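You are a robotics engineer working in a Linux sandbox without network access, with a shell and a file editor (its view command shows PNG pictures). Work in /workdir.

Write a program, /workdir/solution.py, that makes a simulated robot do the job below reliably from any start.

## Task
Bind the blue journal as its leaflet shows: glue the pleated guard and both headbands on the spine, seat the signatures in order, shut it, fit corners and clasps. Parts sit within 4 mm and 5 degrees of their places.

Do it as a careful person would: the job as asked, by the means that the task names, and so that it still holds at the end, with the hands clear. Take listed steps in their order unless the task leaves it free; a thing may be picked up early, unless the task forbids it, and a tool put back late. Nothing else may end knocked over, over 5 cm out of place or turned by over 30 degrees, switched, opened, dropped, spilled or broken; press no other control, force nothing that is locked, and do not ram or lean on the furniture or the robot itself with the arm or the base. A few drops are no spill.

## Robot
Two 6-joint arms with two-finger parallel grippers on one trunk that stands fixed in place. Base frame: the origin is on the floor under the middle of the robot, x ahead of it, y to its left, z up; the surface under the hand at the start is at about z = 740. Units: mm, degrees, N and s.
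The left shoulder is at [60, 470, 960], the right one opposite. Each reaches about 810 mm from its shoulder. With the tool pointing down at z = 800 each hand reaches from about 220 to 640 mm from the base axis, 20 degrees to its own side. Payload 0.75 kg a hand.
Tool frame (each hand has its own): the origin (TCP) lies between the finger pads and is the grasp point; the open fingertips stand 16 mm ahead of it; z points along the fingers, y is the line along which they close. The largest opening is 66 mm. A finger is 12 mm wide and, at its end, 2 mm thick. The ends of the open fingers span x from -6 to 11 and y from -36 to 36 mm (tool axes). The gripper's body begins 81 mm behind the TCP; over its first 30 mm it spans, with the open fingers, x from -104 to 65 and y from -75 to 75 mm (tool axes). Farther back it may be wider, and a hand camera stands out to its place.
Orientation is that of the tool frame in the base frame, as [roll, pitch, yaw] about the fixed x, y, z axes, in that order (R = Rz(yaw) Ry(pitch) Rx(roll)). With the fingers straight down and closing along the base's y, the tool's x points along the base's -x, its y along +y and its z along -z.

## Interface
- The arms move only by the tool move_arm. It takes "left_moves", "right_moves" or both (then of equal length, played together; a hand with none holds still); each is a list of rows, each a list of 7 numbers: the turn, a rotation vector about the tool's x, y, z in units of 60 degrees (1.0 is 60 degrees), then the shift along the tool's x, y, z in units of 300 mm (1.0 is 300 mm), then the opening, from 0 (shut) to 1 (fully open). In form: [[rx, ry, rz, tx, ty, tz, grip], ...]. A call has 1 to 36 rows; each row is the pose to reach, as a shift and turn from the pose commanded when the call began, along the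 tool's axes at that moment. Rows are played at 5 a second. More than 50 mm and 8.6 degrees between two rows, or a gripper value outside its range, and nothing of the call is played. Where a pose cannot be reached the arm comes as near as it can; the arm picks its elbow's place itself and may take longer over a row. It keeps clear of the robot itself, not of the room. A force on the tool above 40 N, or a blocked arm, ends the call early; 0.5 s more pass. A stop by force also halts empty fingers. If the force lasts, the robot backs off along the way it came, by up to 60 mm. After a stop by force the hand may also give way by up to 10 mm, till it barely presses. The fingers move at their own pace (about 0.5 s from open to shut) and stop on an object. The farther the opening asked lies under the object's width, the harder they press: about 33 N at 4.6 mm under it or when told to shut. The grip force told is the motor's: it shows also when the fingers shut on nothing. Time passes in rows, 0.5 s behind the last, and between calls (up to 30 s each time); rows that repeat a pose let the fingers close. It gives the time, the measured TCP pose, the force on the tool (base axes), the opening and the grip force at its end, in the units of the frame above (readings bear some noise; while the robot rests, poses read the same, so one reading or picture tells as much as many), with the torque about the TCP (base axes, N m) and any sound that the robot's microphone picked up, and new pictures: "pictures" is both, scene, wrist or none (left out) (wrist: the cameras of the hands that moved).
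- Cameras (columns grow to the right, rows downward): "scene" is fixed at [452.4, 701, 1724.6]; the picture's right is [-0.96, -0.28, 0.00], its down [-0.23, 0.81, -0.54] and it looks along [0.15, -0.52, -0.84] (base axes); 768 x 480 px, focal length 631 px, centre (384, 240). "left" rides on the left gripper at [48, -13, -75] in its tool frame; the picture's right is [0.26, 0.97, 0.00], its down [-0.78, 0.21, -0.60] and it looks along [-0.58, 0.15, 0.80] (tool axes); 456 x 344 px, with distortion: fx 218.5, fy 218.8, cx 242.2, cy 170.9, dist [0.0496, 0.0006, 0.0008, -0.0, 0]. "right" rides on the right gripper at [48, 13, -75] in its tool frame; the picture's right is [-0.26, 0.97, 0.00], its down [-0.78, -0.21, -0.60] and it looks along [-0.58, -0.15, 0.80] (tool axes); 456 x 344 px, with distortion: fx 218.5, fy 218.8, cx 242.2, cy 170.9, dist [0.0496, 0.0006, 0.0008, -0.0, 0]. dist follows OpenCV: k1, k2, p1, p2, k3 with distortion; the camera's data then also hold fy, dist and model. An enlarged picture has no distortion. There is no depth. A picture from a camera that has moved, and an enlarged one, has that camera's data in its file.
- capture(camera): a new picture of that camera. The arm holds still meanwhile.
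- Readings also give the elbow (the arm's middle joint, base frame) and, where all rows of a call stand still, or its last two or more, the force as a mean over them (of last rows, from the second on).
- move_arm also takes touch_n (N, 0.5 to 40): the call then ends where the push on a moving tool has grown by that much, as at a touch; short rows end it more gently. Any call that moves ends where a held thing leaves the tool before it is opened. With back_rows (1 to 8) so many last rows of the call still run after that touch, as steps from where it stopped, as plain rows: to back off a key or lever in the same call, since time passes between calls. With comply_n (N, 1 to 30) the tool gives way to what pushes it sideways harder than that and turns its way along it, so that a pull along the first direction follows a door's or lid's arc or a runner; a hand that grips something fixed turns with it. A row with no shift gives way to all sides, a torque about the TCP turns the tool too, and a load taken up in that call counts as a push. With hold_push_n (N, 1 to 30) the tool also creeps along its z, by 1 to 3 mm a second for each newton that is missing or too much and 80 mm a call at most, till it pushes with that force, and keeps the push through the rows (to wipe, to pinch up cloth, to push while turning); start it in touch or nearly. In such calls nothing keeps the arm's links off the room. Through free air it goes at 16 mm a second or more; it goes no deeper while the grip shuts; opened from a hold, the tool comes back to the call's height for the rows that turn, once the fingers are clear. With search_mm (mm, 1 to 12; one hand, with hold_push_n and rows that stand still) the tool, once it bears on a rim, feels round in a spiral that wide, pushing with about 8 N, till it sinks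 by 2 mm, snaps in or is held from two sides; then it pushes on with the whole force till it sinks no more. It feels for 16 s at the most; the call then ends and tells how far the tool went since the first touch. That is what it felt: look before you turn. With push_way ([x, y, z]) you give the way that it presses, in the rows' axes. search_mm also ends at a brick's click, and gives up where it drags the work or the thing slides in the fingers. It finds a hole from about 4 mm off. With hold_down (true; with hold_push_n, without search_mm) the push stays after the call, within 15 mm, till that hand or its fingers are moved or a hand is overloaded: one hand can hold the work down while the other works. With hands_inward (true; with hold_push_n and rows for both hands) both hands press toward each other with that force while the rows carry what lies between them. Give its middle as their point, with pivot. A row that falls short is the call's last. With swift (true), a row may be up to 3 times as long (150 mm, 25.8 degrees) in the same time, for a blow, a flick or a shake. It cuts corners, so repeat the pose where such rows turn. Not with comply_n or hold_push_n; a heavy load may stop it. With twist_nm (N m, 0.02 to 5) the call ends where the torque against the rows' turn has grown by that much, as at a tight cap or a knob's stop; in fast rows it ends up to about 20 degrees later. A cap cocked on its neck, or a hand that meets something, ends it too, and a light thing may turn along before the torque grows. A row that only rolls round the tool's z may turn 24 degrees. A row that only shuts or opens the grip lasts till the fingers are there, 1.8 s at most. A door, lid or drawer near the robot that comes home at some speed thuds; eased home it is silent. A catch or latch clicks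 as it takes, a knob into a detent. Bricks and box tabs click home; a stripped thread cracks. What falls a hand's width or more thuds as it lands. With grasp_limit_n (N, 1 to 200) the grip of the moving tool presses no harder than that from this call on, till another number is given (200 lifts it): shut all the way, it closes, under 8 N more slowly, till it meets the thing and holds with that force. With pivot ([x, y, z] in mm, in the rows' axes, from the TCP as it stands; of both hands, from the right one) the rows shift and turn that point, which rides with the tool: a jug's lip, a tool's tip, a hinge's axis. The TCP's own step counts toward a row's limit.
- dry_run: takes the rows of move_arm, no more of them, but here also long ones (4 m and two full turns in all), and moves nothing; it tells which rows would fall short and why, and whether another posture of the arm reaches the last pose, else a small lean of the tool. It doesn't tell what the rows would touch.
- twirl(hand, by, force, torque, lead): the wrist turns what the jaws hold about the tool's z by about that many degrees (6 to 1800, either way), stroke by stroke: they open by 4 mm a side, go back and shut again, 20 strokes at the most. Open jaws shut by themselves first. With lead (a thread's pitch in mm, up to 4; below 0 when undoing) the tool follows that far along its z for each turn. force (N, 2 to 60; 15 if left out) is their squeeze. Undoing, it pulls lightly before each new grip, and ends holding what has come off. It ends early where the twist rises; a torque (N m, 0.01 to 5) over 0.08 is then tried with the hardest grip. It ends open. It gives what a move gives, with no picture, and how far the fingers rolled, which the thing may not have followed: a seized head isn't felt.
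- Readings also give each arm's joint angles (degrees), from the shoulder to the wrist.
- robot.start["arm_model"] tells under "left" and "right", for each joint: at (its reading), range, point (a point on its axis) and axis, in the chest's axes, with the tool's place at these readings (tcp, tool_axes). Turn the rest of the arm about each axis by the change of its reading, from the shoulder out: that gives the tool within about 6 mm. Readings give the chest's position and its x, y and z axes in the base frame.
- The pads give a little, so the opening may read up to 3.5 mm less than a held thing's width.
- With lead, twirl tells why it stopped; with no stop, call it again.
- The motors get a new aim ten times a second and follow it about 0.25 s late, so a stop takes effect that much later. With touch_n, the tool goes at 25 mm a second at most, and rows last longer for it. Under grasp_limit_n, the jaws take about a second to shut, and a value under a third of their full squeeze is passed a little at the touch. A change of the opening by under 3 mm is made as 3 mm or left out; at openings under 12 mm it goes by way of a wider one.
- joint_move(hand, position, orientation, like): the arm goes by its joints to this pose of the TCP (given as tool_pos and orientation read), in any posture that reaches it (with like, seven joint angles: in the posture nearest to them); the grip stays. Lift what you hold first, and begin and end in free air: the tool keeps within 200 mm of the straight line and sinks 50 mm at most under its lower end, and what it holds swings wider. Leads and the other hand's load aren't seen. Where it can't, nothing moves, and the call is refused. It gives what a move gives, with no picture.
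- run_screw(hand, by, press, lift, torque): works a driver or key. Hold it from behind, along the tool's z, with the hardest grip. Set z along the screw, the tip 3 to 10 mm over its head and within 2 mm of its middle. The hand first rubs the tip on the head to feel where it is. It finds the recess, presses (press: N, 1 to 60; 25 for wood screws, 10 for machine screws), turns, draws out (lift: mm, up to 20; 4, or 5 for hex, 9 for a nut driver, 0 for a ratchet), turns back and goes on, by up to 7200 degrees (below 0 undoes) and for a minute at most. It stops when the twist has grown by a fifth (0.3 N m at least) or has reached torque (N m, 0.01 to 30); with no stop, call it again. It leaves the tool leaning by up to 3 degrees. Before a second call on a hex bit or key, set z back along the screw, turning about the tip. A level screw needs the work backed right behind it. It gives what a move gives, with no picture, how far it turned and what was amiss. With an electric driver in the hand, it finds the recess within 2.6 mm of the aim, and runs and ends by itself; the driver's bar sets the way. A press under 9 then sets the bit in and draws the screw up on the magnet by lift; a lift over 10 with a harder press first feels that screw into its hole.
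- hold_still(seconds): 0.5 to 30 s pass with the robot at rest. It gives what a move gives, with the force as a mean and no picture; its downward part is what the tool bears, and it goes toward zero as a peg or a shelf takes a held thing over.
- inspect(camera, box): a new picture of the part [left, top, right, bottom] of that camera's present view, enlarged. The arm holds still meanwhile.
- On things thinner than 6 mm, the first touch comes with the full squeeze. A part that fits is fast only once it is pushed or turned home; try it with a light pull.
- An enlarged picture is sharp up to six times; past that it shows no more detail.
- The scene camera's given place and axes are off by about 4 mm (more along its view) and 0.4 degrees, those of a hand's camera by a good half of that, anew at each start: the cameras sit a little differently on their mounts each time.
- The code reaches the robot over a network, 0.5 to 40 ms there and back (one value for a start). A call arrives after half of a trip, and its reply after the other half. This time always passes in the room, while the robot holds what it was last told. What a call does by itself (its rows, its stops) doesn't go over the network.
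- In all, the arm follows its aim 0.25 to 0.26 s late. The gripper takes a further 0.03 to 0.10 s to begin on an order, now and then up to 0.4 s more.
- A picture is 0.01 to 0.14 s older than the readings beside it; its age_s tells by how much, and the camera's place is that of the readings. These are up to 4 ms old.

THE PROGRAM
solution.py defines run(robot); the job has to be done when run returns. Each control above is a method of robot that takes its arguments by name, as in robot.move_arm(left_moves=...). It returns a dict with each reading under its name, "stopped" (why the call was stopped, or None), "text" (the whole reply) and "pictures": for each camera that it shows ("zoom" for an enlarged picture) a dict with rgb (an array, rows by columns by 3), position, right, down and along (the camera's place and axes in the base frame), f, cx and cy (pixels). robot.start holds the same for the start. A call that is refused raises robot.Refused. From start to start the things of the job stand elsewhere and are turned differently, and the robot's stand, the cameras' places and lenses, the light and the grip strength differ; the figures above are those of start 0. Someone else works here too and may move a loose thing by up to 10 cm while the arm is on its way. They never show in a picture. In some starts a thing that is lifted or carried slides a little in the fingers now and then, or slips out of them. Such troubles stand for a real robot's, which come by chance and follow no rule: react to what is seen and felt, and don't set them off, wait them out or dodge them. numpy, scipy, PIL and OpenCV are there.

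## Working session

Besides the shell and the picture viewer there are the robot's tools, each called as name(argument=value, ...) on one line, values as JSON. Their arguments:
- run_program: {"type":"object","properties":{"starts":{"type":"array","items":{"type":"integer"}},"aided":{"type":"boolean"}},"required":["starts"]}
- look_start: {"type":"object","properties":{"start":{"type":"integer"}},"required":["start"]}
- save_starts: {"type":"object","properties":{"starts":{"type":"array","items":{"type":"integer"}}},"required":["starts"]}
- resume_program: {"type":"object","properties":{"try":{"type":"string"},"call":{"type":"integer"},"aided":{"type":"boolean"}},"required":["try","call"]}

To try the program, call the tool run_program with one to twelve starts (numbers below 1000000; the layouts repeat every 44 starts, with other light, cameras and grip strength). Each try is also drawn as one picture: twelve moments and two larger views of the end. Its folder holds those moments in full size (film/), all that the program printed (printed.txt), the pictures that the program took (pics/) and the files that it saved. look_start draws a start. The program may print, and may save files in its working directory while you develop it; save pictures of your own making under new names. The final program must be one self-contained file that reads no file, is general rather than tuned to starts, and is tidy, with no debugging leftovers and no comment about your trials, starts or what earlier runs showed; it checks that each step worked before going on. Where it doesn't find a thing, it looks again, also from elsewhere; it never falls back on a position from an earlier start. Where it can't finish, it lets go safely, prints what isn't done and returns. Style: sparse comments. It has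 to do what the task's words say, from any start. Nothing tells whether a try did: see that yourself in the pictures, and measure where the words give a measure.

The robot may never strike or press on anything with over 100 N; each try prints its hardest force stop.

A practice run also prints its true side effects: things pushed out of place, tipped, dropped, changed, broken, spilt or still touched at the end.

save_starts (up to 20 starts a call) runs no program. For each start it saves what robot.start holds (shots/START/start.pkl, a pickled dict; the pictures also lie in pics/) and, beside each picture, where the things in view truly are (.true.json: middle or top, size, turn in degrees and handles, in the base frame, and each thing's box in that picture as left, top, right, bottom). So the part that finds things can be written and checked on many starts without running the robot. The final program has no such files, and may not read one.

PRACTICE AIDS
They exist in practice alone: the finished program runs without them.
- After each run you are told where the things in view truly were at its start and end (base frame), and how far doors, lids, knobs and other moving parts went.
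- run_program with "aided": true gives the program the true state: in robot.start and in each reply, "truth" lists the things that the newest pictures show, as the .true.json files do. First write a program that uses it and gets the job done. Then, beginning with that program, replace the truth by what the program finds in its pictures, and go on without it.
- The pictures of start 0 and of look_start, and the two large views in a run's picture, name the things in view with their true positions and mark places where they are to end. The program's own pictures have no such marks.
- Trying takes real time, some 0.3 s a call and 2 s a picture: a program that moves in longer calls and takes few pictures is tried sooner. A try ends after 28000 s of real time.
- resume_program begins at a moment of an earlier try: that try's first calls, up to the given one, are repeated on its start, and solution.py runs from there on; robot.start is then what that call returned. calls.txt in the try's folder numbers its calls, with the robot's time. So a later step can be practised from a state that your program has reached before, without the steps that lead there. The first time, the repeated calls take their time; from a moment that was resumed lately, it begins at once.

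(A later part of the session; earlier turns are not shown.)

View /workdir/v/m.png

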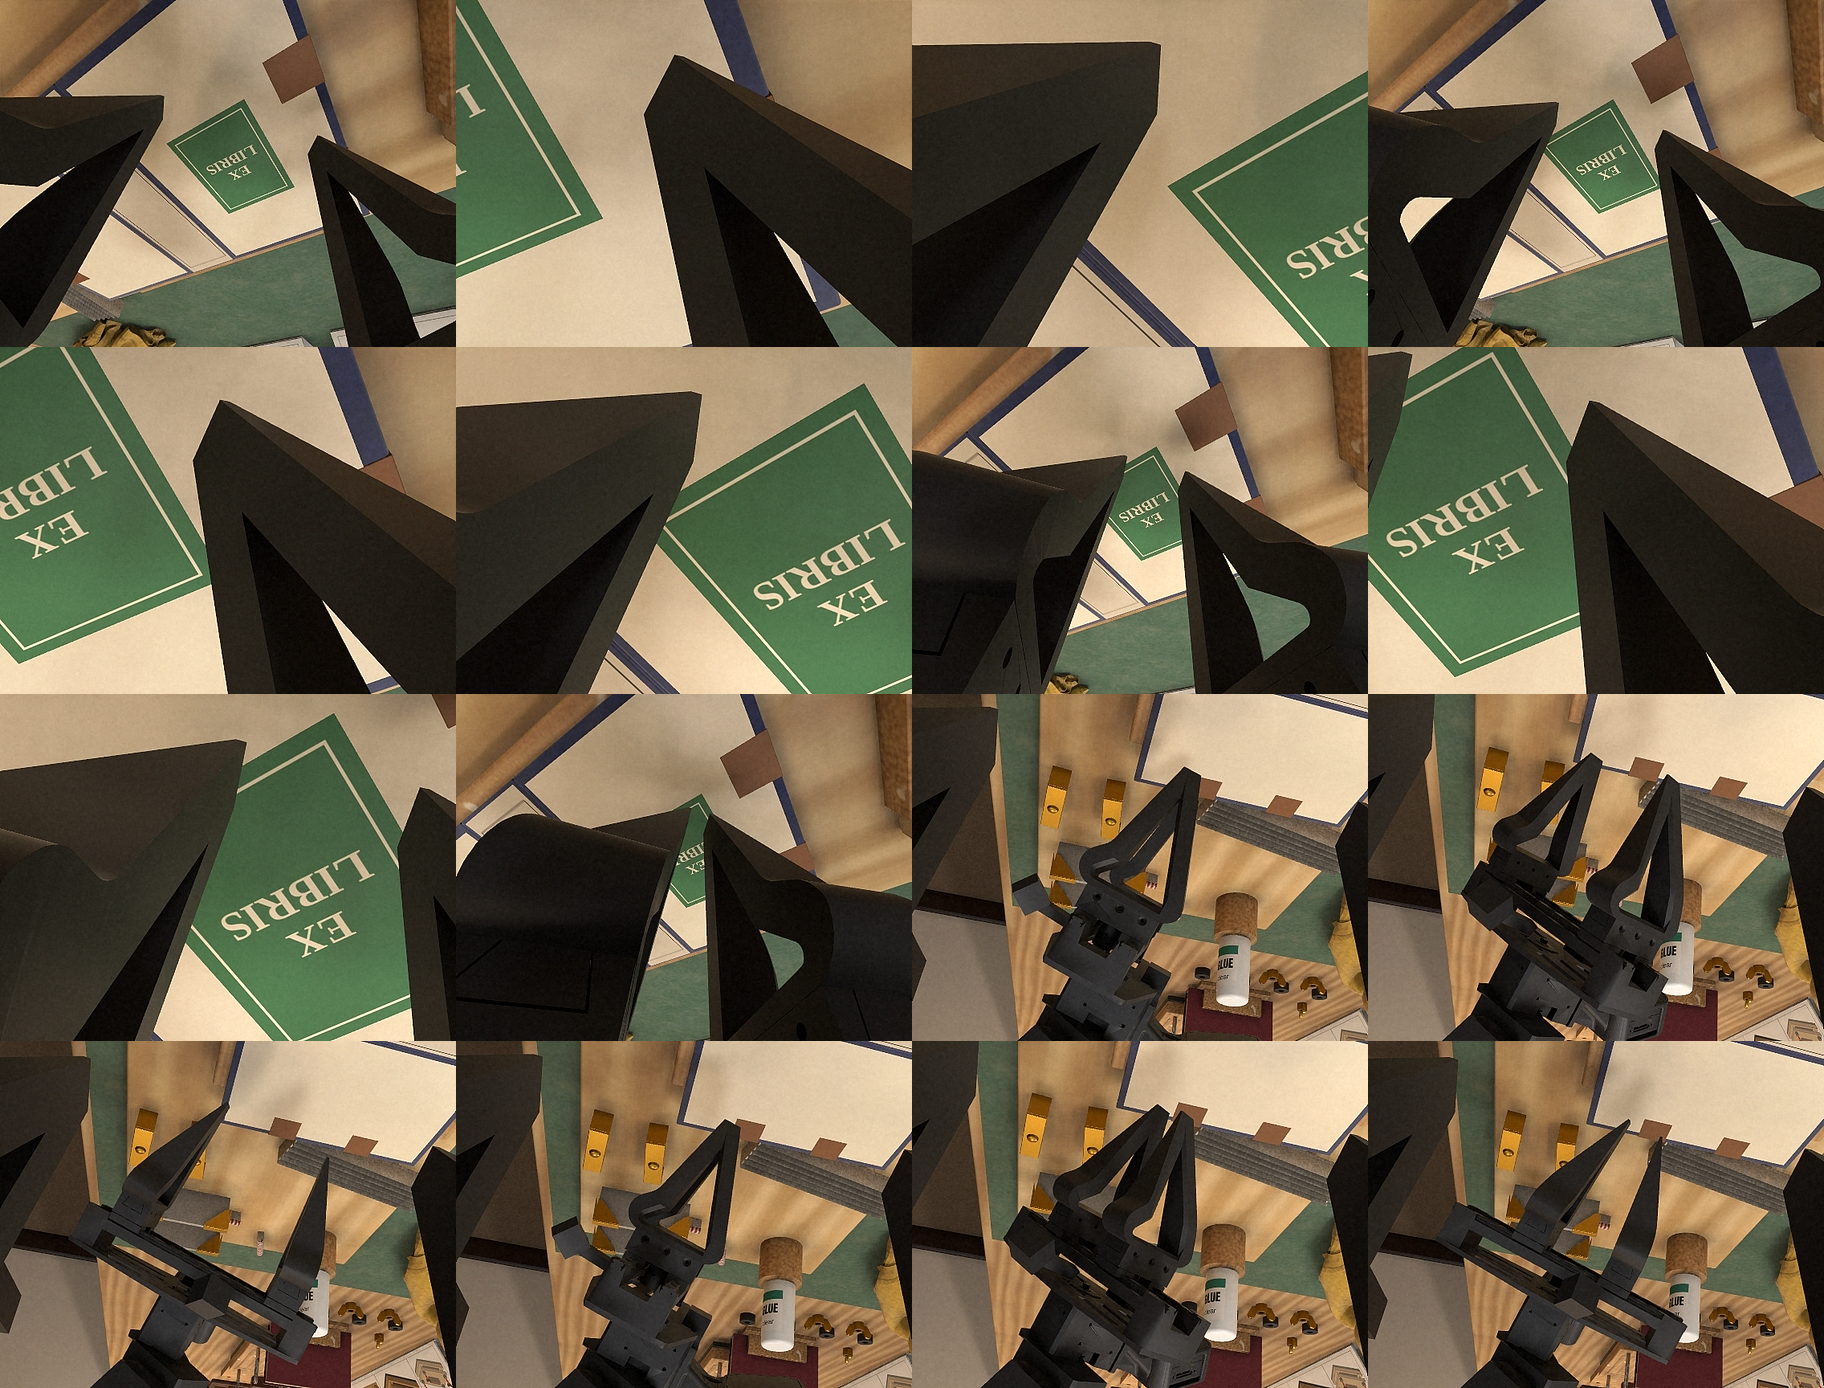

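```bash
cd /workdir; d=$(ls -d runs/* | tail -1); python3 - <<E
import pickle,numpy as np
np.set_printoptions(precision=2,suppress=True,linewidth=200)
o=pickle.load(open('$d/steps.pkl','rb'))
o0=[a for a in o if a[0]=='wait'][0][1]
for tag,js in(('sh',[1,2]),('el',[2,1]),('rest',[0,3,4,5])):
    A=np.array([a[1]-o0 for a in o if a[0]==tag]);Q=np.array([a[2]-o0 for a in o if a[0]==tag])
    print(tag,'cmd',A[:,js[0]])
    for j in js: print(j,Q[:,j])
for a in o:
    if a[0] in('wait','dither'): print(a[0],a[1]-a[2])
E
```

```text
sh cmd [ 0.12  0.24  0.36  0.48  0.6   0.72  0.84  0.96  1.08  1.2   1.32  1.44  1.56  1.68  1.8   1.92  1.8   1.68  1.56  1.44  1.32  1.2   1.08  0.96  0.84  0.72  0.6   0.48  0.36  0.24  0.12  0.   -0.12
 -0.24 -0.36 -0.48 -0.6  -0.72 -0.84 -0.96 -1.08 -1.2  -1.32 -1.44 -1.56 -1.68 -1.8  -1.92 -1.8  -1.68 -1.56 -1.44 -1.32 -1.2  -1.08 -0.96 -0.84 -0.72 -0.6  -0.48 -0.36 -0.24 -0.12  0.  ]
1 [0.61 0.64 0.72 0.73 1.08 1.09 1.1  1.28 1.31 1.37 1.7  1.72 2.05 2.06 2.05 2.15 2.21 2.24 2.23 2.2  2.2  2.2  2.2  2.21 2.23 2.23 2.21 2.2  2.18 2.15 2.1  2.08 2.08 2.04 1.98 1.91 1.35 1.32 1.34
 1.32 1.17 1.09 1.06 0.69 0.63 0.64 0.61 0.31 0.25 0.25 0.23 0.24 0.24 0.21 0.2  0.16 0.15 0.17 0.16 0.17 0.17 0.18 0.22 0.45]
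2 [0.63 0.6  0.6  0.62 0.61 0.6  0.6  0.57 0.56 0.59 0.64 0.62 0.55 0.52 0.58 0.6  0.53 0.47 0.49 0.44 0.45 0.45 0.45 0.41 0.38 0.38 0.4  0.41 0.42 0.43 0.47 0.47 0.43 0.42 0.4  0.33 0.38 0.39 0.32
 0.33 0.29 0.27 0.27 0.27 0.32 0.27 0.28 0.3  0.31 0.3  0.31 0.27 0.27 0.31 0.34 0.38 0.41 0.38 0.4  0.4  0.43 0.42 0.43 0.43]
el cmd [ 0.1  0.2  0.3  0.4  0.5  0.6  0.7  0.8  0.9  1.   1.1  1.2  1.1  1.   0.9  0.8  0.7  0.6  0.5  0.4  0.3  0.2  0.1  0.  -0.1 -0.2 -0.3 -0.4 -0.5 -0.6 -0.7 -0.8 -0.9 -1.  -1.1 -1.2 -1.1 -1.  -0.9
 -0.8 -0.7 -0.6 -0.5 -0.4 -0.3 -0.2 -0.1  0. ]
2 [ 0.41  0.43  0.48  0.58  0.59  0.87  0.92  0.97  1.33  1.44  1.47  1.48  1.53  1.53  1.53  1.51  1.49  1.45  1.39  1.23  0.88  0.69  0.66  0.67  0.65  0.48  0.46  0.36  0.33  0.09 -0.   -0.04 -0.12
 -0.28 -0.64 -0.69 -0.71 -0.72 -0.71 -0.64 -0.29 -0.31 -0.28 -0.25  0.07  0.07  0.06  0.27]
1 [0.48 0.48 0.47 0.51 0.52 0.49 0.51 0.52 0.52 0.53 0.54 0.55 0.55 0.56 0.57 0.57 0.58 0.6  0.64 0.62 0.63 0.63 0.65 0.65 0.65 0.66 0.67 0.66 0.68 0.69 0.69 0.69 0.72 0.71 0.75 0.77 0.77 0.78 0.78
 0.77 0.75 0.76 0.75 0.76 0.76 0.76 0.77 0.76]
rest cmd [ 0.06  0.12  0.18  0.24  0.3   0.36  0.42  0.48  0.54  0.48  0.42  0.36  0.3   0.24  0.18  0.12  0.06  0.   -0.06 -0.12 -0.18 -0.24 -0.3  -0.36 -0.42 -0.48 -0.54 -0.48 -0.42 -0.36 -0.3  -0.24 -0.18
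 -0.12 -0.06  0.  ]
0 [-0.    0.01  0.02  0.1   0.07  0.08  0.08  0.23  0.29  0.29  0.3   0.3   0.3   0.32  0.32  0.27  0.26  0.18  0.06  0.07  0.05 -0.09 -0.17 -0.17 -0.19 -0.22 -0.29 -0.32 -0.33 -0.34 -0.32 -0.32 -0.24
 -0.21 -0.21 -0.18]
3 [ 0.15  0.16  0.16  0.18  0.68  0.68  0.68  0.69  0.71  0.71  0.71  0.71  0.71  0.38  0.38  0.38  0.37  0.39  0.4   0.07  0.04  0.04 -0.1  -0.11 -0.44 -0.49 -0.49 -0.48 -0.48 -0.47 -0.49 -0.51 -0.52
  0.12  0.19  0.16]
4 [-0.08 -0.07 -0.07 -0.09  0.12  0.12  0.11  0.23  0.21  0.21  0.24  0.24  0.24  0.25  0.25  0.25  0.25  0.24  0.25  0.2   0.22  0.21 -0.28 -0.34 -0.33 -0.33 -0.33 -0.38 -0.43 -0.45 -0.31 -0.28 -0.3
  0.04  0.1   0.1 ]
5 [-0.03 -0.03 -0.02  0.11  0.    0.01  0.01  0.02  0.1   0.1   0.11  0.11  0.11  0.17  0.17  0.19  0.19  0.1  -0.01 -0.01 -0.01 -0.12 -0.16 -0.2  -0.21 -0.17 -0.2  -0.22 -0.22 -0.17 -0.16 -0.15 -0.11
 -0.42 -0.4  -0.33]
wait [ 0.16 -0.9  -0.37 -0.16 -0.1   0.32]
wait [ 0.16 -0.92 -0.35 -0.16 -0.11  0.32]
wait [ 0.13 -0.91 -0.35 -0.16 -0.12  0.31]
wait [ 0.13 -0.91 -0.35 -0.16 -0.12  0.31]
wait [ 0.12 -0.91 -0.35 -0.17 -0.12  0.3 ]
dither [-0.03 -1.22 -0.57 -0.16  0.12  0.06]
dither [-0.05 -1.34 -0.27 -0.06  0.07  0.14]
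dither [-0.01 -1.09 -0.55 -0.03  0.19 -0.12]
dither [-0.12 -1.2  -0.72  0.06  0.16 -0.34]
dither [ 0.02 -1.12 -0.43 -0.03  0.03  0.13]
dither [ 0.01 -1.21 -0.57 -0.25 -0.01  0.19]
dither [-0.04 -1.06 -0.7  -0.02  0.24  0.11]
dither [-0.03 -1.35 -0.47 -0.09 -0.25  0.19]
dither [-0.08 -1.29 -0.53  0.    0.16  0.1 ]
dither [ 0.07 -1.11 -0.4  -0.02 -0.03  0.02]
dither [-0.05 -1.34 -0.44  0.01  0.22  0.18]
dither [ 0.02 -1.4  -0.31  0.14 -0.16 -0.09]
```

```bash
cd /workdir && ls -la . src runs && wc -l src/*.py *.py && cat build.sh
```

```text
.:
total 27148
drwxr-xr-x  9 agent agent     4096 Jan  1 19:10 .
drwxr-xr-x 22 root  root      4096 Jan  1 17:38 ..
drwxr-xr-x  2 agent agent     4096 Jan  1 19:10 __pycache__
-rw-r--r--  1 agent agent     1693 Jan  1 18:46 base0.py
-rwxr-xr-x  1 agent agent       98 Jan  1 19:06 build.sh
-rw-r--r--  1 agent agent   536036 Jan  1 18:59 cal.pkl
-rw-r--r--  1 agent agent     1616 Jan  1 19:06 dbg.py
-rw-r--r--  1 agent agent     1270 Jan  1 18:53 dev.py
-rw-r--r--  1 agent agent      894 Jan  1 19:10 e.py
-rw-r--r--  1 agent agent 27088160 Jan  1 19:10 fing.pkl
-rw-r--r--  1 agent agent     1647 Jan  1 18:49 kin.py
-rw-r--r--  1 agent agent      562 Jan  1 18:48 mont.py
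-rw-r--r--  1 agent agent    18310 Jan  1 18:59 o.txt
drwxr-xr-x  2 agent agent     4096 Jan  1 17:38 pics
drwxr-xr-x 10 agent agent     4096 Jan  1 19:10 runs
drwxr-xr-x 14 agent agent     4096 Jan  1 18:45 shots
-rw-r--r--  1 agent agent    32660 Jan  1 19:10 solution.py
drwxr-xr-x  2 agent agent     4096 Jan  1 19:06 src
drwxr-xr-x  3 agent agent     4096 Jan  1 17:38 start0
-rw-r--r--  1 agent agent      840 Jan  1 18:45 t1.py
-rw-r--r--  1 agent agent     1196 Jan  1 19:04 t10.py
-rw-r--r--  1 agent agent     1577 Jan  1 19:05 t11.py
-rw-r--r--  1 agent agent      300 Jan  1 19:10 t12.py
-rw-r--r--  1 agent agent      843 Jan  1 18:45 t2.py
-rw-r--r--  1 agent agent     3564 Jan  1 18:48 t3.py
-rw-r--r--  1 agent agent      958 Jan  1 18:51 t4.py
-rw-r--r--  1 agent agent      896 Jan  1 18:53 t5.py
-rw-r--r--  1 agent agent      270 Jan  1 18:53 t6.py
-rw-r--r--  1 agent agent     1205 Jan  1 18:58 t7.py
-rw-r--r--  1 agent agent     1600 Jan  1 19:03 t8.py
-rw-r--r--  1 agent agent      948 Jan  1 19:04 t9.py
drwxr-xr-x  2 agent agent     4096 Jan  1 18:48 v

runs:
total 40
drwxr-xr-x 10 agent agent 4096 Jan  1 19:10 .
drwxr-xr-x  9 agent agent 4096 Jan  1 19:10 ..
drwxr-xr-x  4 agent agent 4096 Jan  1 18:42 001_start0
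drwxr-xr-x  4 agent agent 4096 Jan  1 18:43 002_start0
drwxr-xr-x  4 agent agent 4096 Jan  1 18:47 004_start0
drwxr-xr-x  4 agent agent 4096 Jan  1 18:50 005_start0
drwxr-xr-x  4 agent agent 4096 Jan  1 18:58 006_start0
drwxr-xr-x  4 agent agent 4096 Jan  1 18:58 006_start2
drwxr-xr-x  4 agent agent 4096 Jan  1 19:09 007_start0
drwxr-xr-x  4 agent agent 4096 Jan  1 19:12 008_start0

src:
total 52
drwxr-xr-x 2 agent agent  4096 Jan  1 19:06 .
drwxr-xr-x 9 agent agent  4096 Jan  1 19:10 ..
-rw-r--r-- 1 agent agent  1520 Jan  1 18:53 a_geom.py
-rw-r--r-- 1 agent agent 16693 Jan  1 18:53 b_fit.py
-rw-r--r-- 1 agent agent  1046 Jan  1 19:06 c_models.py
-rw-r--r-- 1 agent agent  1739 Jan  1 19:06 d_kin.py
-rw-r--r-- 1 agent agent  9152 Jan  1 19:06 e_hand.py
   63 src/a_geom.py
  338 src/b_fit.py
   28 src/c_models.py
   41 src/d_kin.py
  193 src/e_hand.py
   30 base0.py
   32 dbg.py
   18 dev.py
   18 e.py
   28 kin.py
   11 mont.py
  713 solution.py
   16 t1.py
   18 t10.py
   28 t11.py
    4 t12.py
   12 t2.py
   67 t3.py
   19 t4.py
   19 t5.py
    7 t6.py
   24 t7.py
   28 t8.py
   17 t9.py
 1772 total
#!/bin/bash
cd /workdir; cat src/[a-y]_*.py "$@" > solution.py; python3 -m py_compile solution.py
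```

```bash
cd /workdir && cat src/a_geom.py src/b_fit.py
```

```text
import cv2
import numpy as np
from scipy.spatial import ConvexHull
from scipy.spatial.transform import Rotation

X, Y, Z = np.eye(3)
DOWN = np.diag([-1.0, 1.0, -1.0])


def rot(v):
    return cv2.Rodrigues(np.radians(np.asarray(v, float)))[0]


def rotvec(R):
    return Rotation.from_matrix(R).as_rotvec(degrees=True)


def pose(p=(0, 0, 0), R=None):
    T = np.eye(4)
    T[:3, 3] = p
    if R is not None:
        T[:3, :3] = R
    return T


def inv(T):
    return pose(-T[:3, :3].T @ T[:3, 3], T[:3, :3].T)


def apply(T, p):
    return np.asarray(p, float) @ T[:3, :3].T + T[:3, 3]


def unit(v):
    return v / (np.linalg.norm(v, axis=-1, keepdims=True) + 1e-12)


def nudge(T, d):
    """T shifted by d[:3] (mm) and turned about its own origin by d[3:] (degrees), both in base axes."""
    return pose(T[:3, 3] + d[:3], rot(d[3:]) @ T[:3, :3])


def gap_between(A, B):
    """The nudge that takes B to A."""
    return np.r_[A[:3, 3] - B[:3, 3], rotvec(A[:3, :3] @ B[:3, :3].T)]


def spread(mm, deg):
    return np.diag(np.r_[np.broadcast_to(mm, 3), np.broadcast_to(deg, 3)].astype(float) ** 2)


def lever(r):
    """How points at r from an origin move with a nudge."""
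    r = np.radians(np.asarray(r, float))
    J = np.zeros(r.shape[:-1] + (3, 6))
    J[..., :3] = np.eye(3)
    J[..., 3], J[..., 4], J[..., 5] = np.cross(X, r), np.cross(Y, r), np.cross(Z, r)
    return J


def carry(r):
    """How a nudge of one frame shows in a frame fixed to it at r."""
    return np.vstack([lever(r), np.eye(6)[3:]])


# ---------------------------------------------------------------- matching models to pictures

COLOUR = dict(cream=(232, 210, 180), lining=(215, 195, 170), navy=(58, 56, 95), brown=(140, 85, 58),
              green=(70, 125, 75), wood=(205, 160, 105), block=(190, 135, 85), mat=(85, 110, 85),
              grey=(115, 105, 95), steel=(135, 125, 115), brass=(205, 150, 35), black=(28, 25, 22),
              paper=(190, 165, 125), stripe=(200, 125, 115), cloth=(165, 145, 125), white=(225, 215, 205),
              cork=(165, 110, 65), red=(165, 45, 45), yellow=(195, 160, 45), blue=(45, 85, 150),
              purple=(90, 50, 130), ink=(120, 105, 90))
STUFF = list(COLOUR)
TONE = np.array([[1 / 3, 1 / 3, 1 / 3], [0.6, 0.6, -1.2], [1.3, -1.3, 0]], np.float32)


def tone(rgb):
    """Log brightness, yellowness and redness."""
    return np.log(np.asarray(rgb, np.float32) + 14) @ TONE.T


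STUFF_TONE = tone(list(COLOUR.values()))


class Shape:
    """A union of convex solids, each given as (points, stuff[, weight of its edges])."""

    def __init__(self, solids, step=0.5):
        planes, pts, dirs, order, weight = [], [], [], [], []
        for solid in solids:
            corners, w = np.asarray(solid[0], float), solid[2] if len(solid) > 2 else 1.0
            hull = ConvexHull(corners)
            eq = hull.equations
            planes.append(eq[np.unique(eq.round(3) + 0.0, axis=0, return_index=True)[1]])
            for i, (tri, beside) in enumerate(zip(hull.simplices, hull.neighbors)):
                for k, j in enumerate(beside):
                    if w and j > i and eq[i, :3] @ eq[j, :3] < 0.999:
                        a, b = corners[np.delete(tri, k)]
                        n = max(int(np.linalg.norm(b - a) / step), 1)
                        pts.append(a + np.outer((np.arange(n) + 0.5) / n, b - a))
                        dirs.append(np.tile((b - a) / n, (n, 1)))
                        order.append(np.arange(n) - n // 2)
                        weight.append(np.full(n, w))
        most = max(map(len, planes))
        self.planes = np.array([np.vstack([p] + [p[:1]] * (most - len(p))) for p in planes], np.float32)
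        self.stuff = np.array([STUFF.index(s[1]) for s in solids])
        self.corners = np.vstack([s[0] for s in solids])
        self.low, self.high = self.corners.min(0), self.corners.max(0)
        self.pts, self.dirs = (np.vstack(a) if a else np.zeros((0, 3)) for a in (pts, dirs))
        self.order, self.weight = (np.concatenate(a) if a else np.zeros(0) for a in (order, weight))

    def cast(self, eye, rays):
        """Distance, normal and stuff of the first hit of each ray."""
        depth, normal, stuff = np.full(len(rays), np.inf), np.zeros((len(rays), 3)), np.full(len(rays), -1)
        safe = np.where(np.abs(rays) < 1e-9, 1e-9, rays)
        a, b = (self.low - 0.1 - eye) / safe, (self.high + 0.1 - eye) / safe
        near = np.flatnonzero(np.maximum(a, b).min(1) > np.maximum(np.minimum(a, b).max(1), 0))
        if len(near):
            faces = self.planes.transpose(1, 0, 2)
            slope = faces[..., :3] @ rays[near].T.astype(np.float32) + np.float32(1e-12)
            t = -(faces[..., :3] @ eye + faces[..., 3]).astype(np.float32)[..., None] / slope
            entry = np.where(slope < 0, t, -np.inf)
            first = entry.max(0)
            first[(first > np.where(slope > 0, t, np.inf).min(0)) | (first < 0)] = np.inf
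            k, i = first.argmin(0), np.arange(len(near))
            depth[near], stuff[near] = first[k, i], self.stuff[k]
            normal[near] = self.planes[k, entry[:, k, i].argmax(0), :3]
        return depth, normal, stuff


class Frame:
    """Something with a pose: its own, or one relative to a parent."""

    def __init__(self, T=None, parent=None):
        self.parent, self.local = parent, np.eye(4)
        if T is not None:
            self.T = T

    @property
    def T(self):
        return self.local if self.parent is None else self.parent.T @ self.local

    @T.setter
    def T(self, T):
        self.local = T if self.parent is None else inv(self.parent.T) @ T

    @property
    def p(self):
        return self.T[:3, 3]

    @property
    def R(self):
        return self.T[:3, :3]

    def attach(self, parent):
        T = self.T
        self.parent = parent
        self.T = T

    def rides(self, other):
        return self is other or (self.parent is not None and self.parent.rides(other))


class Body(Frame):
    def __init__(self, name, shape, T=None, parent=None):
        super().__init__(T, parent)
        self.name, self.shape = name, shape


class View:
    """A picture without distortion, taken from a camera frame."""

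    def __init__(self, picture, camera):
        self.camera, self.f = camera, picture['f']
        self.centre = np.array([picture['cx'], picture['cy']]) - 0.5
        self.rgb = np.ascontiguousarray(picture['rgb'])
        self.size = np.array(self.rgb.shape[1::-1])
        self.smooth = cv2.GaussianBlur(self.rgb.astype(np.float32), (0, 0), 0.8)
        self.maps = {}

    def project(self, p):
        v = apply(inv(self.camera.T), p)
        return self.centre + self.f * v[..., :2] / np.maximum(v[..., 2:], 1e-3), v[..., 2]

    def rays(self, uv):
        xy = (np.asarray(uv, float) - self.centre) / self.f
        return unit(np.concatenate([xy, np.ones_like(xy[..., :1])], -1)) @ self.camera.R.T

    def on_plane(self, uv, z):
        d = self.rays(uv)
        return self.camera.p + d * (z - self.camera.p[2]) / d[..., 2:]

    def inside(self, uv, margin=0):
        return ((uv >= margin) & (uv <= self.size - 1 - margin)).all(-1)

    def sample(self, uv):
        uv = uv.astype(np.float32)
        return cv2.remap(self.smooth, uv[..., 0], uv[..., 1], cv2.INTER_LINEAR, borderMode=cv2.BORDER_REPLICATE)

    def cast(self, bodies, uv):
        rays, n = self.rays(uv), len(uv)
        depth, normal, stuff, owner = np.full(n, np.inf), np.zeros((n, 3)), np.full(n, -1), np.full(n, -1)
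        for i, body in enumerate(bodies):
            T = body.T
            d, m, s = body.shape.cast(apply(inv(T), self.camera.p), rays @ T[:3, :3])
            hit = d < depth
            depth[hit], normal[hit], stuff[hit], owner[hit] = d[hit], m[hit] @ T[:3, :3].T, s[hit], i
        return depth, normal, stuff, owner

    def motion(self, p, body, frame):
        """How the picture of a body's points moves with a nudge of the frame."""
        sign = float(body.rides(frame)) - float(self.camera.rides(frame))
        if not sign:
            return np.zeros((len(p), 2, 6))
        R = self.camera.R
        v = (p - self.camera.p) @ R
        flow = (R.T[:2] - v[:, :2, None] / v[:, 2:, None] * R[:, 2]) * (self.f / v[:, 2, None, None])
        return sign * flow @ lever(p - frame.p)

    def response(self, direction, change, blur):
        """A half-size map of how near each pixel is to an edge of that direction and change of tone."""
        if 'slope' not in self.maps:
            small = tone(cv2.resize(self.smooth, tuple(self.size // 2), interpolation=cv2.INTER_AREA))
            self.maps['slope'] = [cv2.Scharr(small, -1, a, 1 - a, scale=1 / 16) for a in (1, 0)]
        key = (direction, change)
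        if key not in self.maps:
            gx, gy = self.maps['slope']
            c, s = np.float32(np.cos(direction * np.pi / 8)), np.float32(np.sin(direction * np.pi / 8))
            self.maps[key] = edge_score(c * gx + s * gy, c * gy - s * gx, unit(np.float32(change)) * 0.9)
        if key + (blur,) not in self.maps:
            wide = cv2.dilate(self.maps[key], np.ones((2 * (blur // 2) + 1,) * 2, np.uint8))
            self.maps[key + (blur,)] = cv2.GaussianBlur(wide, (0, 0), 0.4 + blur / 2)
        return self.maps[key + (blur,)]


def edge_score(across, along, change):
    """0 to 1 for gradients of tone; change is the expected direction, as long as it is certain."""
    a2, b2 = np.einsum('...i,...i', across, across), np.einsum('...i,...i', along, along)
    a = np.sqrt(a2) + 1e-6
    sure = np.sqrt(np.einsum('...i,...i', change, change)) + 1e-6
    agree = np.clip(np.einsum('...i,...i', across, change) / (a * sure) * 1.2 + 0.25, 0, 1)
    return (a2 / (a2 + 0.015) * (a2 / (a2 + 2 * b2 + 1e-6)) * (1 - sure + sure * agree)).astype(np.float32)


class Edges:
    """Points on the edges of a body that a view should show."""

    def __init__(self, view, body, world, most=260, margin=4):
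        self.view, self.body = view, body
        shape, T = body.shape, body.T
        p = apply(T, shape.pts)
        uv, z = view.project(p)
        i = np.flatnonzero((z > 20) & view.inside(uv, margin))
        step = view.project(p[i] + shape.dirs[i] @ T[:3, :3].T)[0] - uv[i]
        length = np.linalg.norm(step, axis=1) + 1e-6
        self.spacing = max(3.0, length.sum() / (4 * most))
        keep = shape.order[i] % np.maximum(np.round(self.spacing / length), 1) == 0
        i, normal = i[keep], unit(step[keep])[:, ::-1] * [1, -1]
        far = np.linalg.norm(p[i] - view.camera.p, axis=1)
        keep = view.cast([body], uv[i])[0] > far - 0.25
        i, normal, far = i[keep], normal[keep], far[keep]
        bodies = [body] + [b for b in world if b is not body]
        hits = view.cast(bodies, np.vstack([uv[i] - 1.3 * normal, uv[i] + 1.3 * normal]))
        depth, faces, stuff, owner = (a.reshape((2, len(i)) + a.shape[1:]) for a in hits)
        depth = np.minimum(depth, 1e4)
        crease = np.einsum('ij,ij->i', faces[0], faces[1]) < 0.8
        jump = np.abs(depth[0] - depth[1]) > 3 + 12 * far / view.f
        differs = stuff[0] != stuff[1]
        hidden = ((owner > 0) & (depth < far - 0.5 - 3 * far / view.f)).any(0)
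        keep = (crease | jump | differs) & ~hidden & (owner == 0).any(0)
        tones = STUFF_TONE[stuff] + np.log(0.62 + 0.38 * np.maximum(faces[..., 2], -0.3))[..., None] * X
        change = np.where((stuff >= 0).all(0)[:, None], tones[1] - tones[0], 0)
        change[(stuff == STUFF.index('brass')).any(0) & (stuff != STUFF.index('black')).all(0), 0] *= 0.2
        black = stuff == STUFF.index('black')
        change[black[0] ^ black[1]] = np.where(black[0], 2.0, -2.0)[black[0] ^ black[1], None] * X
        size = np.linalg.norm(change, axis=1, keepdims=True)
        keep &= ~black.all(0)
        i = i[keep]
        self.local, self.normal = shape.pts[i], normal[keep]
        self.change = (unit(change) * np.clip((size - 0.3) / 0.4, 0, 0.95))[keep].astype(np.float32)
        self.weight = shape.weight[i] * np.where(differs, 1, 0.5)[keep]
        self.n = len(i)

    def points(self):
        return apply(self.body.T, self.local)

    def measure(self, reach):
        """Finds the likeliest edges along each normal."""
        view, t = self.view, np.arange(-reach - 2, reach + 3)
        self.uv = view.project(self.points())[0]
        line = self.uv[:, None] + t[:, None] * self.normal[:, None]
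        side = 1.5 * (self.normal[:, ::-1] * [1, -1])[:, None]
        a, mid, b = (view.sample(line + k * side) for k in (-1, 0, 1))
        rgb = (a + mid + b) / 3
        across = (rgb[:, 2:] - rgb[:, :-2]) / (rgb[:, 1:-1] + 14) @ TONE.T
        along = ((b - a) / (rgb + 14))[:, 1:-1] @ TONE.T / 1.5
        score = edge_score(1.6 * across, 1.6 * along, self.change[:, None]) * view.inside(line[:, 1:-1], 1)
        level = cv2.blur(rgb, (7, 1))[:, 1:-1]
        steep = np.linalg.norm((rgb[:, 2:] - rgb[:, :-2]) / (level.mean(-1, keepdims=True) + 200) @ TONE.T, axis=-1)
        lo, top, hi = steep[:, :-2], steep[:, 1:-1], steep[:, 2:]
        score = np.where((top >= lo) & (top > hi), score[:, 1:-1], 0)
        place = t[2:-2] + np.clip(0.5 * (hi - lo) / np.maximum(2 * top - lo - hi, 1e-9), -0.5, 0.5)
        best = np.argsort(-score, 1)[:, :6]
        self.place, self.score = np.take_along_axis(place, best, 1), np.take_along_axis(score, best, 1)

    def match(self, width):
        """Offsets to the measured edges and how far each is to be trusted."""
        moved = np.einsum('ij,ij->i', self.view.project(self.points())[0] - self.uv, self.normal)
        off = self.place - moved[:, None]
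        w = self.score ** 2 * np.exp(-0.5 * (off / width) ** 2)
        total = w.sum(1)
        return (w * off).sum(1) / (total + 1e-9), total / (total + 0.08)


def outline(views, bodies, world, most=260, margin=4):
    found = (Edges(v, b, world, most, margin) for v in views for b in bodies)
    return [e for e in found if e.n > 2]


def search(views, bodies, world, frame, cov, tries=1500, rounds=4):
    """Moves the frame, within cov, to where the edges of the bodies lie on edges in the views."""
    rng = np.random.default_rng(0)
    parts = []
    for e in outline(views, bodies, world, 130):
        p = e.points()
        J = e.view.motion(p, e.body, frame)
        if J.any():
            turn = np.round(np.arctan2(e.normal[:, 1], e.normal[:, 0]) * 8 / np.pi).astype(int) % 16
            sure = np.linalg.norm(e.change, axis=1, keepdims=True) > 0.45
            change = (np.round(1.2 * unit(e.change)) * sure * np.where(turn < 8, 1, -1)[:, None]).astype(int)
            kinds, kind = np.unique(np.c_[turn % 8, change], axis=0, return_inverse=True)
            parts.append((e, e.view.project(p)[0] / 2, J / 2, kinds, kind.ravel()))
    if not parts:
        return 0.0
    total = sum(part[0].weight.sum() for part in parts)
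    precision = np.linalg.inv(cov + 1e-9 * np.eye(6))
    root = np.linalg.cholesky(cov + 1e-9 * np.eye(6))
    seeds = np.zeros((1, 6))
    for k in range(rounds):
        scale = 0.42 ** k
        d = seeds[rng.integers(len(seeds), size=tries)] + scale * rng.normal(size=(tries, 6)) @ root.T
        d[:len(seeds)] = seeds
        score = np.zeros(tries)
        for e, uv, J, kinds, kind in parts:
            blur = int(np.clip(0.22 * scale * np.sqrt(((J @ root) ** 2).sum((1, 2)).mean()), 1, 6))
            maps = np.array([e.view.response(a[0], tuple(a[1:]), blur) for a in kinds])
            h, w = maps.shape[1:]
            at = (uv.reshape(-1, 1).astype(np.float32) + J.reshape(-1, 6).astype(np.float32) @ d.T.astype(np.float32))
            u, v = (at[0::2] + 0.25).astype(np.int32), (at[1::2] + 0.25).astype(np.int32)
            seen = (u >= 0) & (u < w) & (v >= 0) & (v < h)
            score += e.weight @ np.where(seen, maps.ravel()[(kind[:, None] * h + v) * w * seen + u * seen], 0.2)
        score = score / total - 0.004 * np.einsum('ij,jk,ik->i', d, precision, d)
        order = np.argsort(-score)
        seeds = d[order[:30 if k == 0 else 10]]
    frame.T = nudge(frame.T, seeds[0])
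    return score[order[0]]


def refine(views, bodies, world, priors, widths=(4, 2, 1.2), noise=0.7):
    """Fits the frames in priors {frame: (pose, covariance)}; gives their covariances and each body's share of found edges."""
    frames = list(priors)
    means = [T if f.parent is None else inv(f.parent.T) @ T for f, (T, _) in priors.items()]
    base = np.zeros((6 * len(frames),) * 2)
    for k, f in enumerate(frames):
        base[6 * k:6 * k + 6, 6 * k:6 * k + 6] = np.linalg.inv(priors[f][1] + 1e-8 * np.eye(6))
    info, edges = base, []
    for stage, width in enumerate(widths):
        if stage != 1 or width > 2.5:
            edges = outline(views, bodies, world)
            for e in edges:
                e.measure(int(2.5 * width + 3))
        for _ in range(4):
            pull = [gap_between(T if f.parent is None else f.parent.T @ T, f.T) for f, T in zip(frames, means)]
            info, push = base.copy(), base @ np.concatenate(pull)
            for e in edges:
                off, trust = e.match(width)
                p = e.points()
                J = np.hstack([np.einsum('ij,ijk->ik', e.normal, e.view.motion(p, e.body, f)) for f in frames])
                w = trust * e.weight * min(e.spacing / 25, 1) / max(noise, width / 2) ** 2
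                info += J.T @ (J * w[:, None])
                push += J.T @ (w * off)
            step = np.linalg.solve(info, push).reshape(-1, 6)
            for f, d in zip(frames, step):
                f.T = nudge(f.T, d)
    cov = np.linalg.inv(info)
    return Fit({f: cov[6 * k:6 * k + 6, 6 * k:6 * k + 6] for k, f in enumerate(frames)}, edges)


class Fit:
    def __init__(self, cov, edges):
        self.cov, self.edges = cov, edges

    def share(self, bodies=None, view=None):
        """The part of the expected edges that was found, and their length in pixels."""
        got = total = 0.0
        for e in self.edges:
            if (bodies is None or e.body in bodies) and view in (None, e.view):
                got += (e.weight * e.match(1.0)[1]).sum() * e.spacing
                total += e.weight.sum() * e.spacing
        return got / (total + 1e-9), total
```

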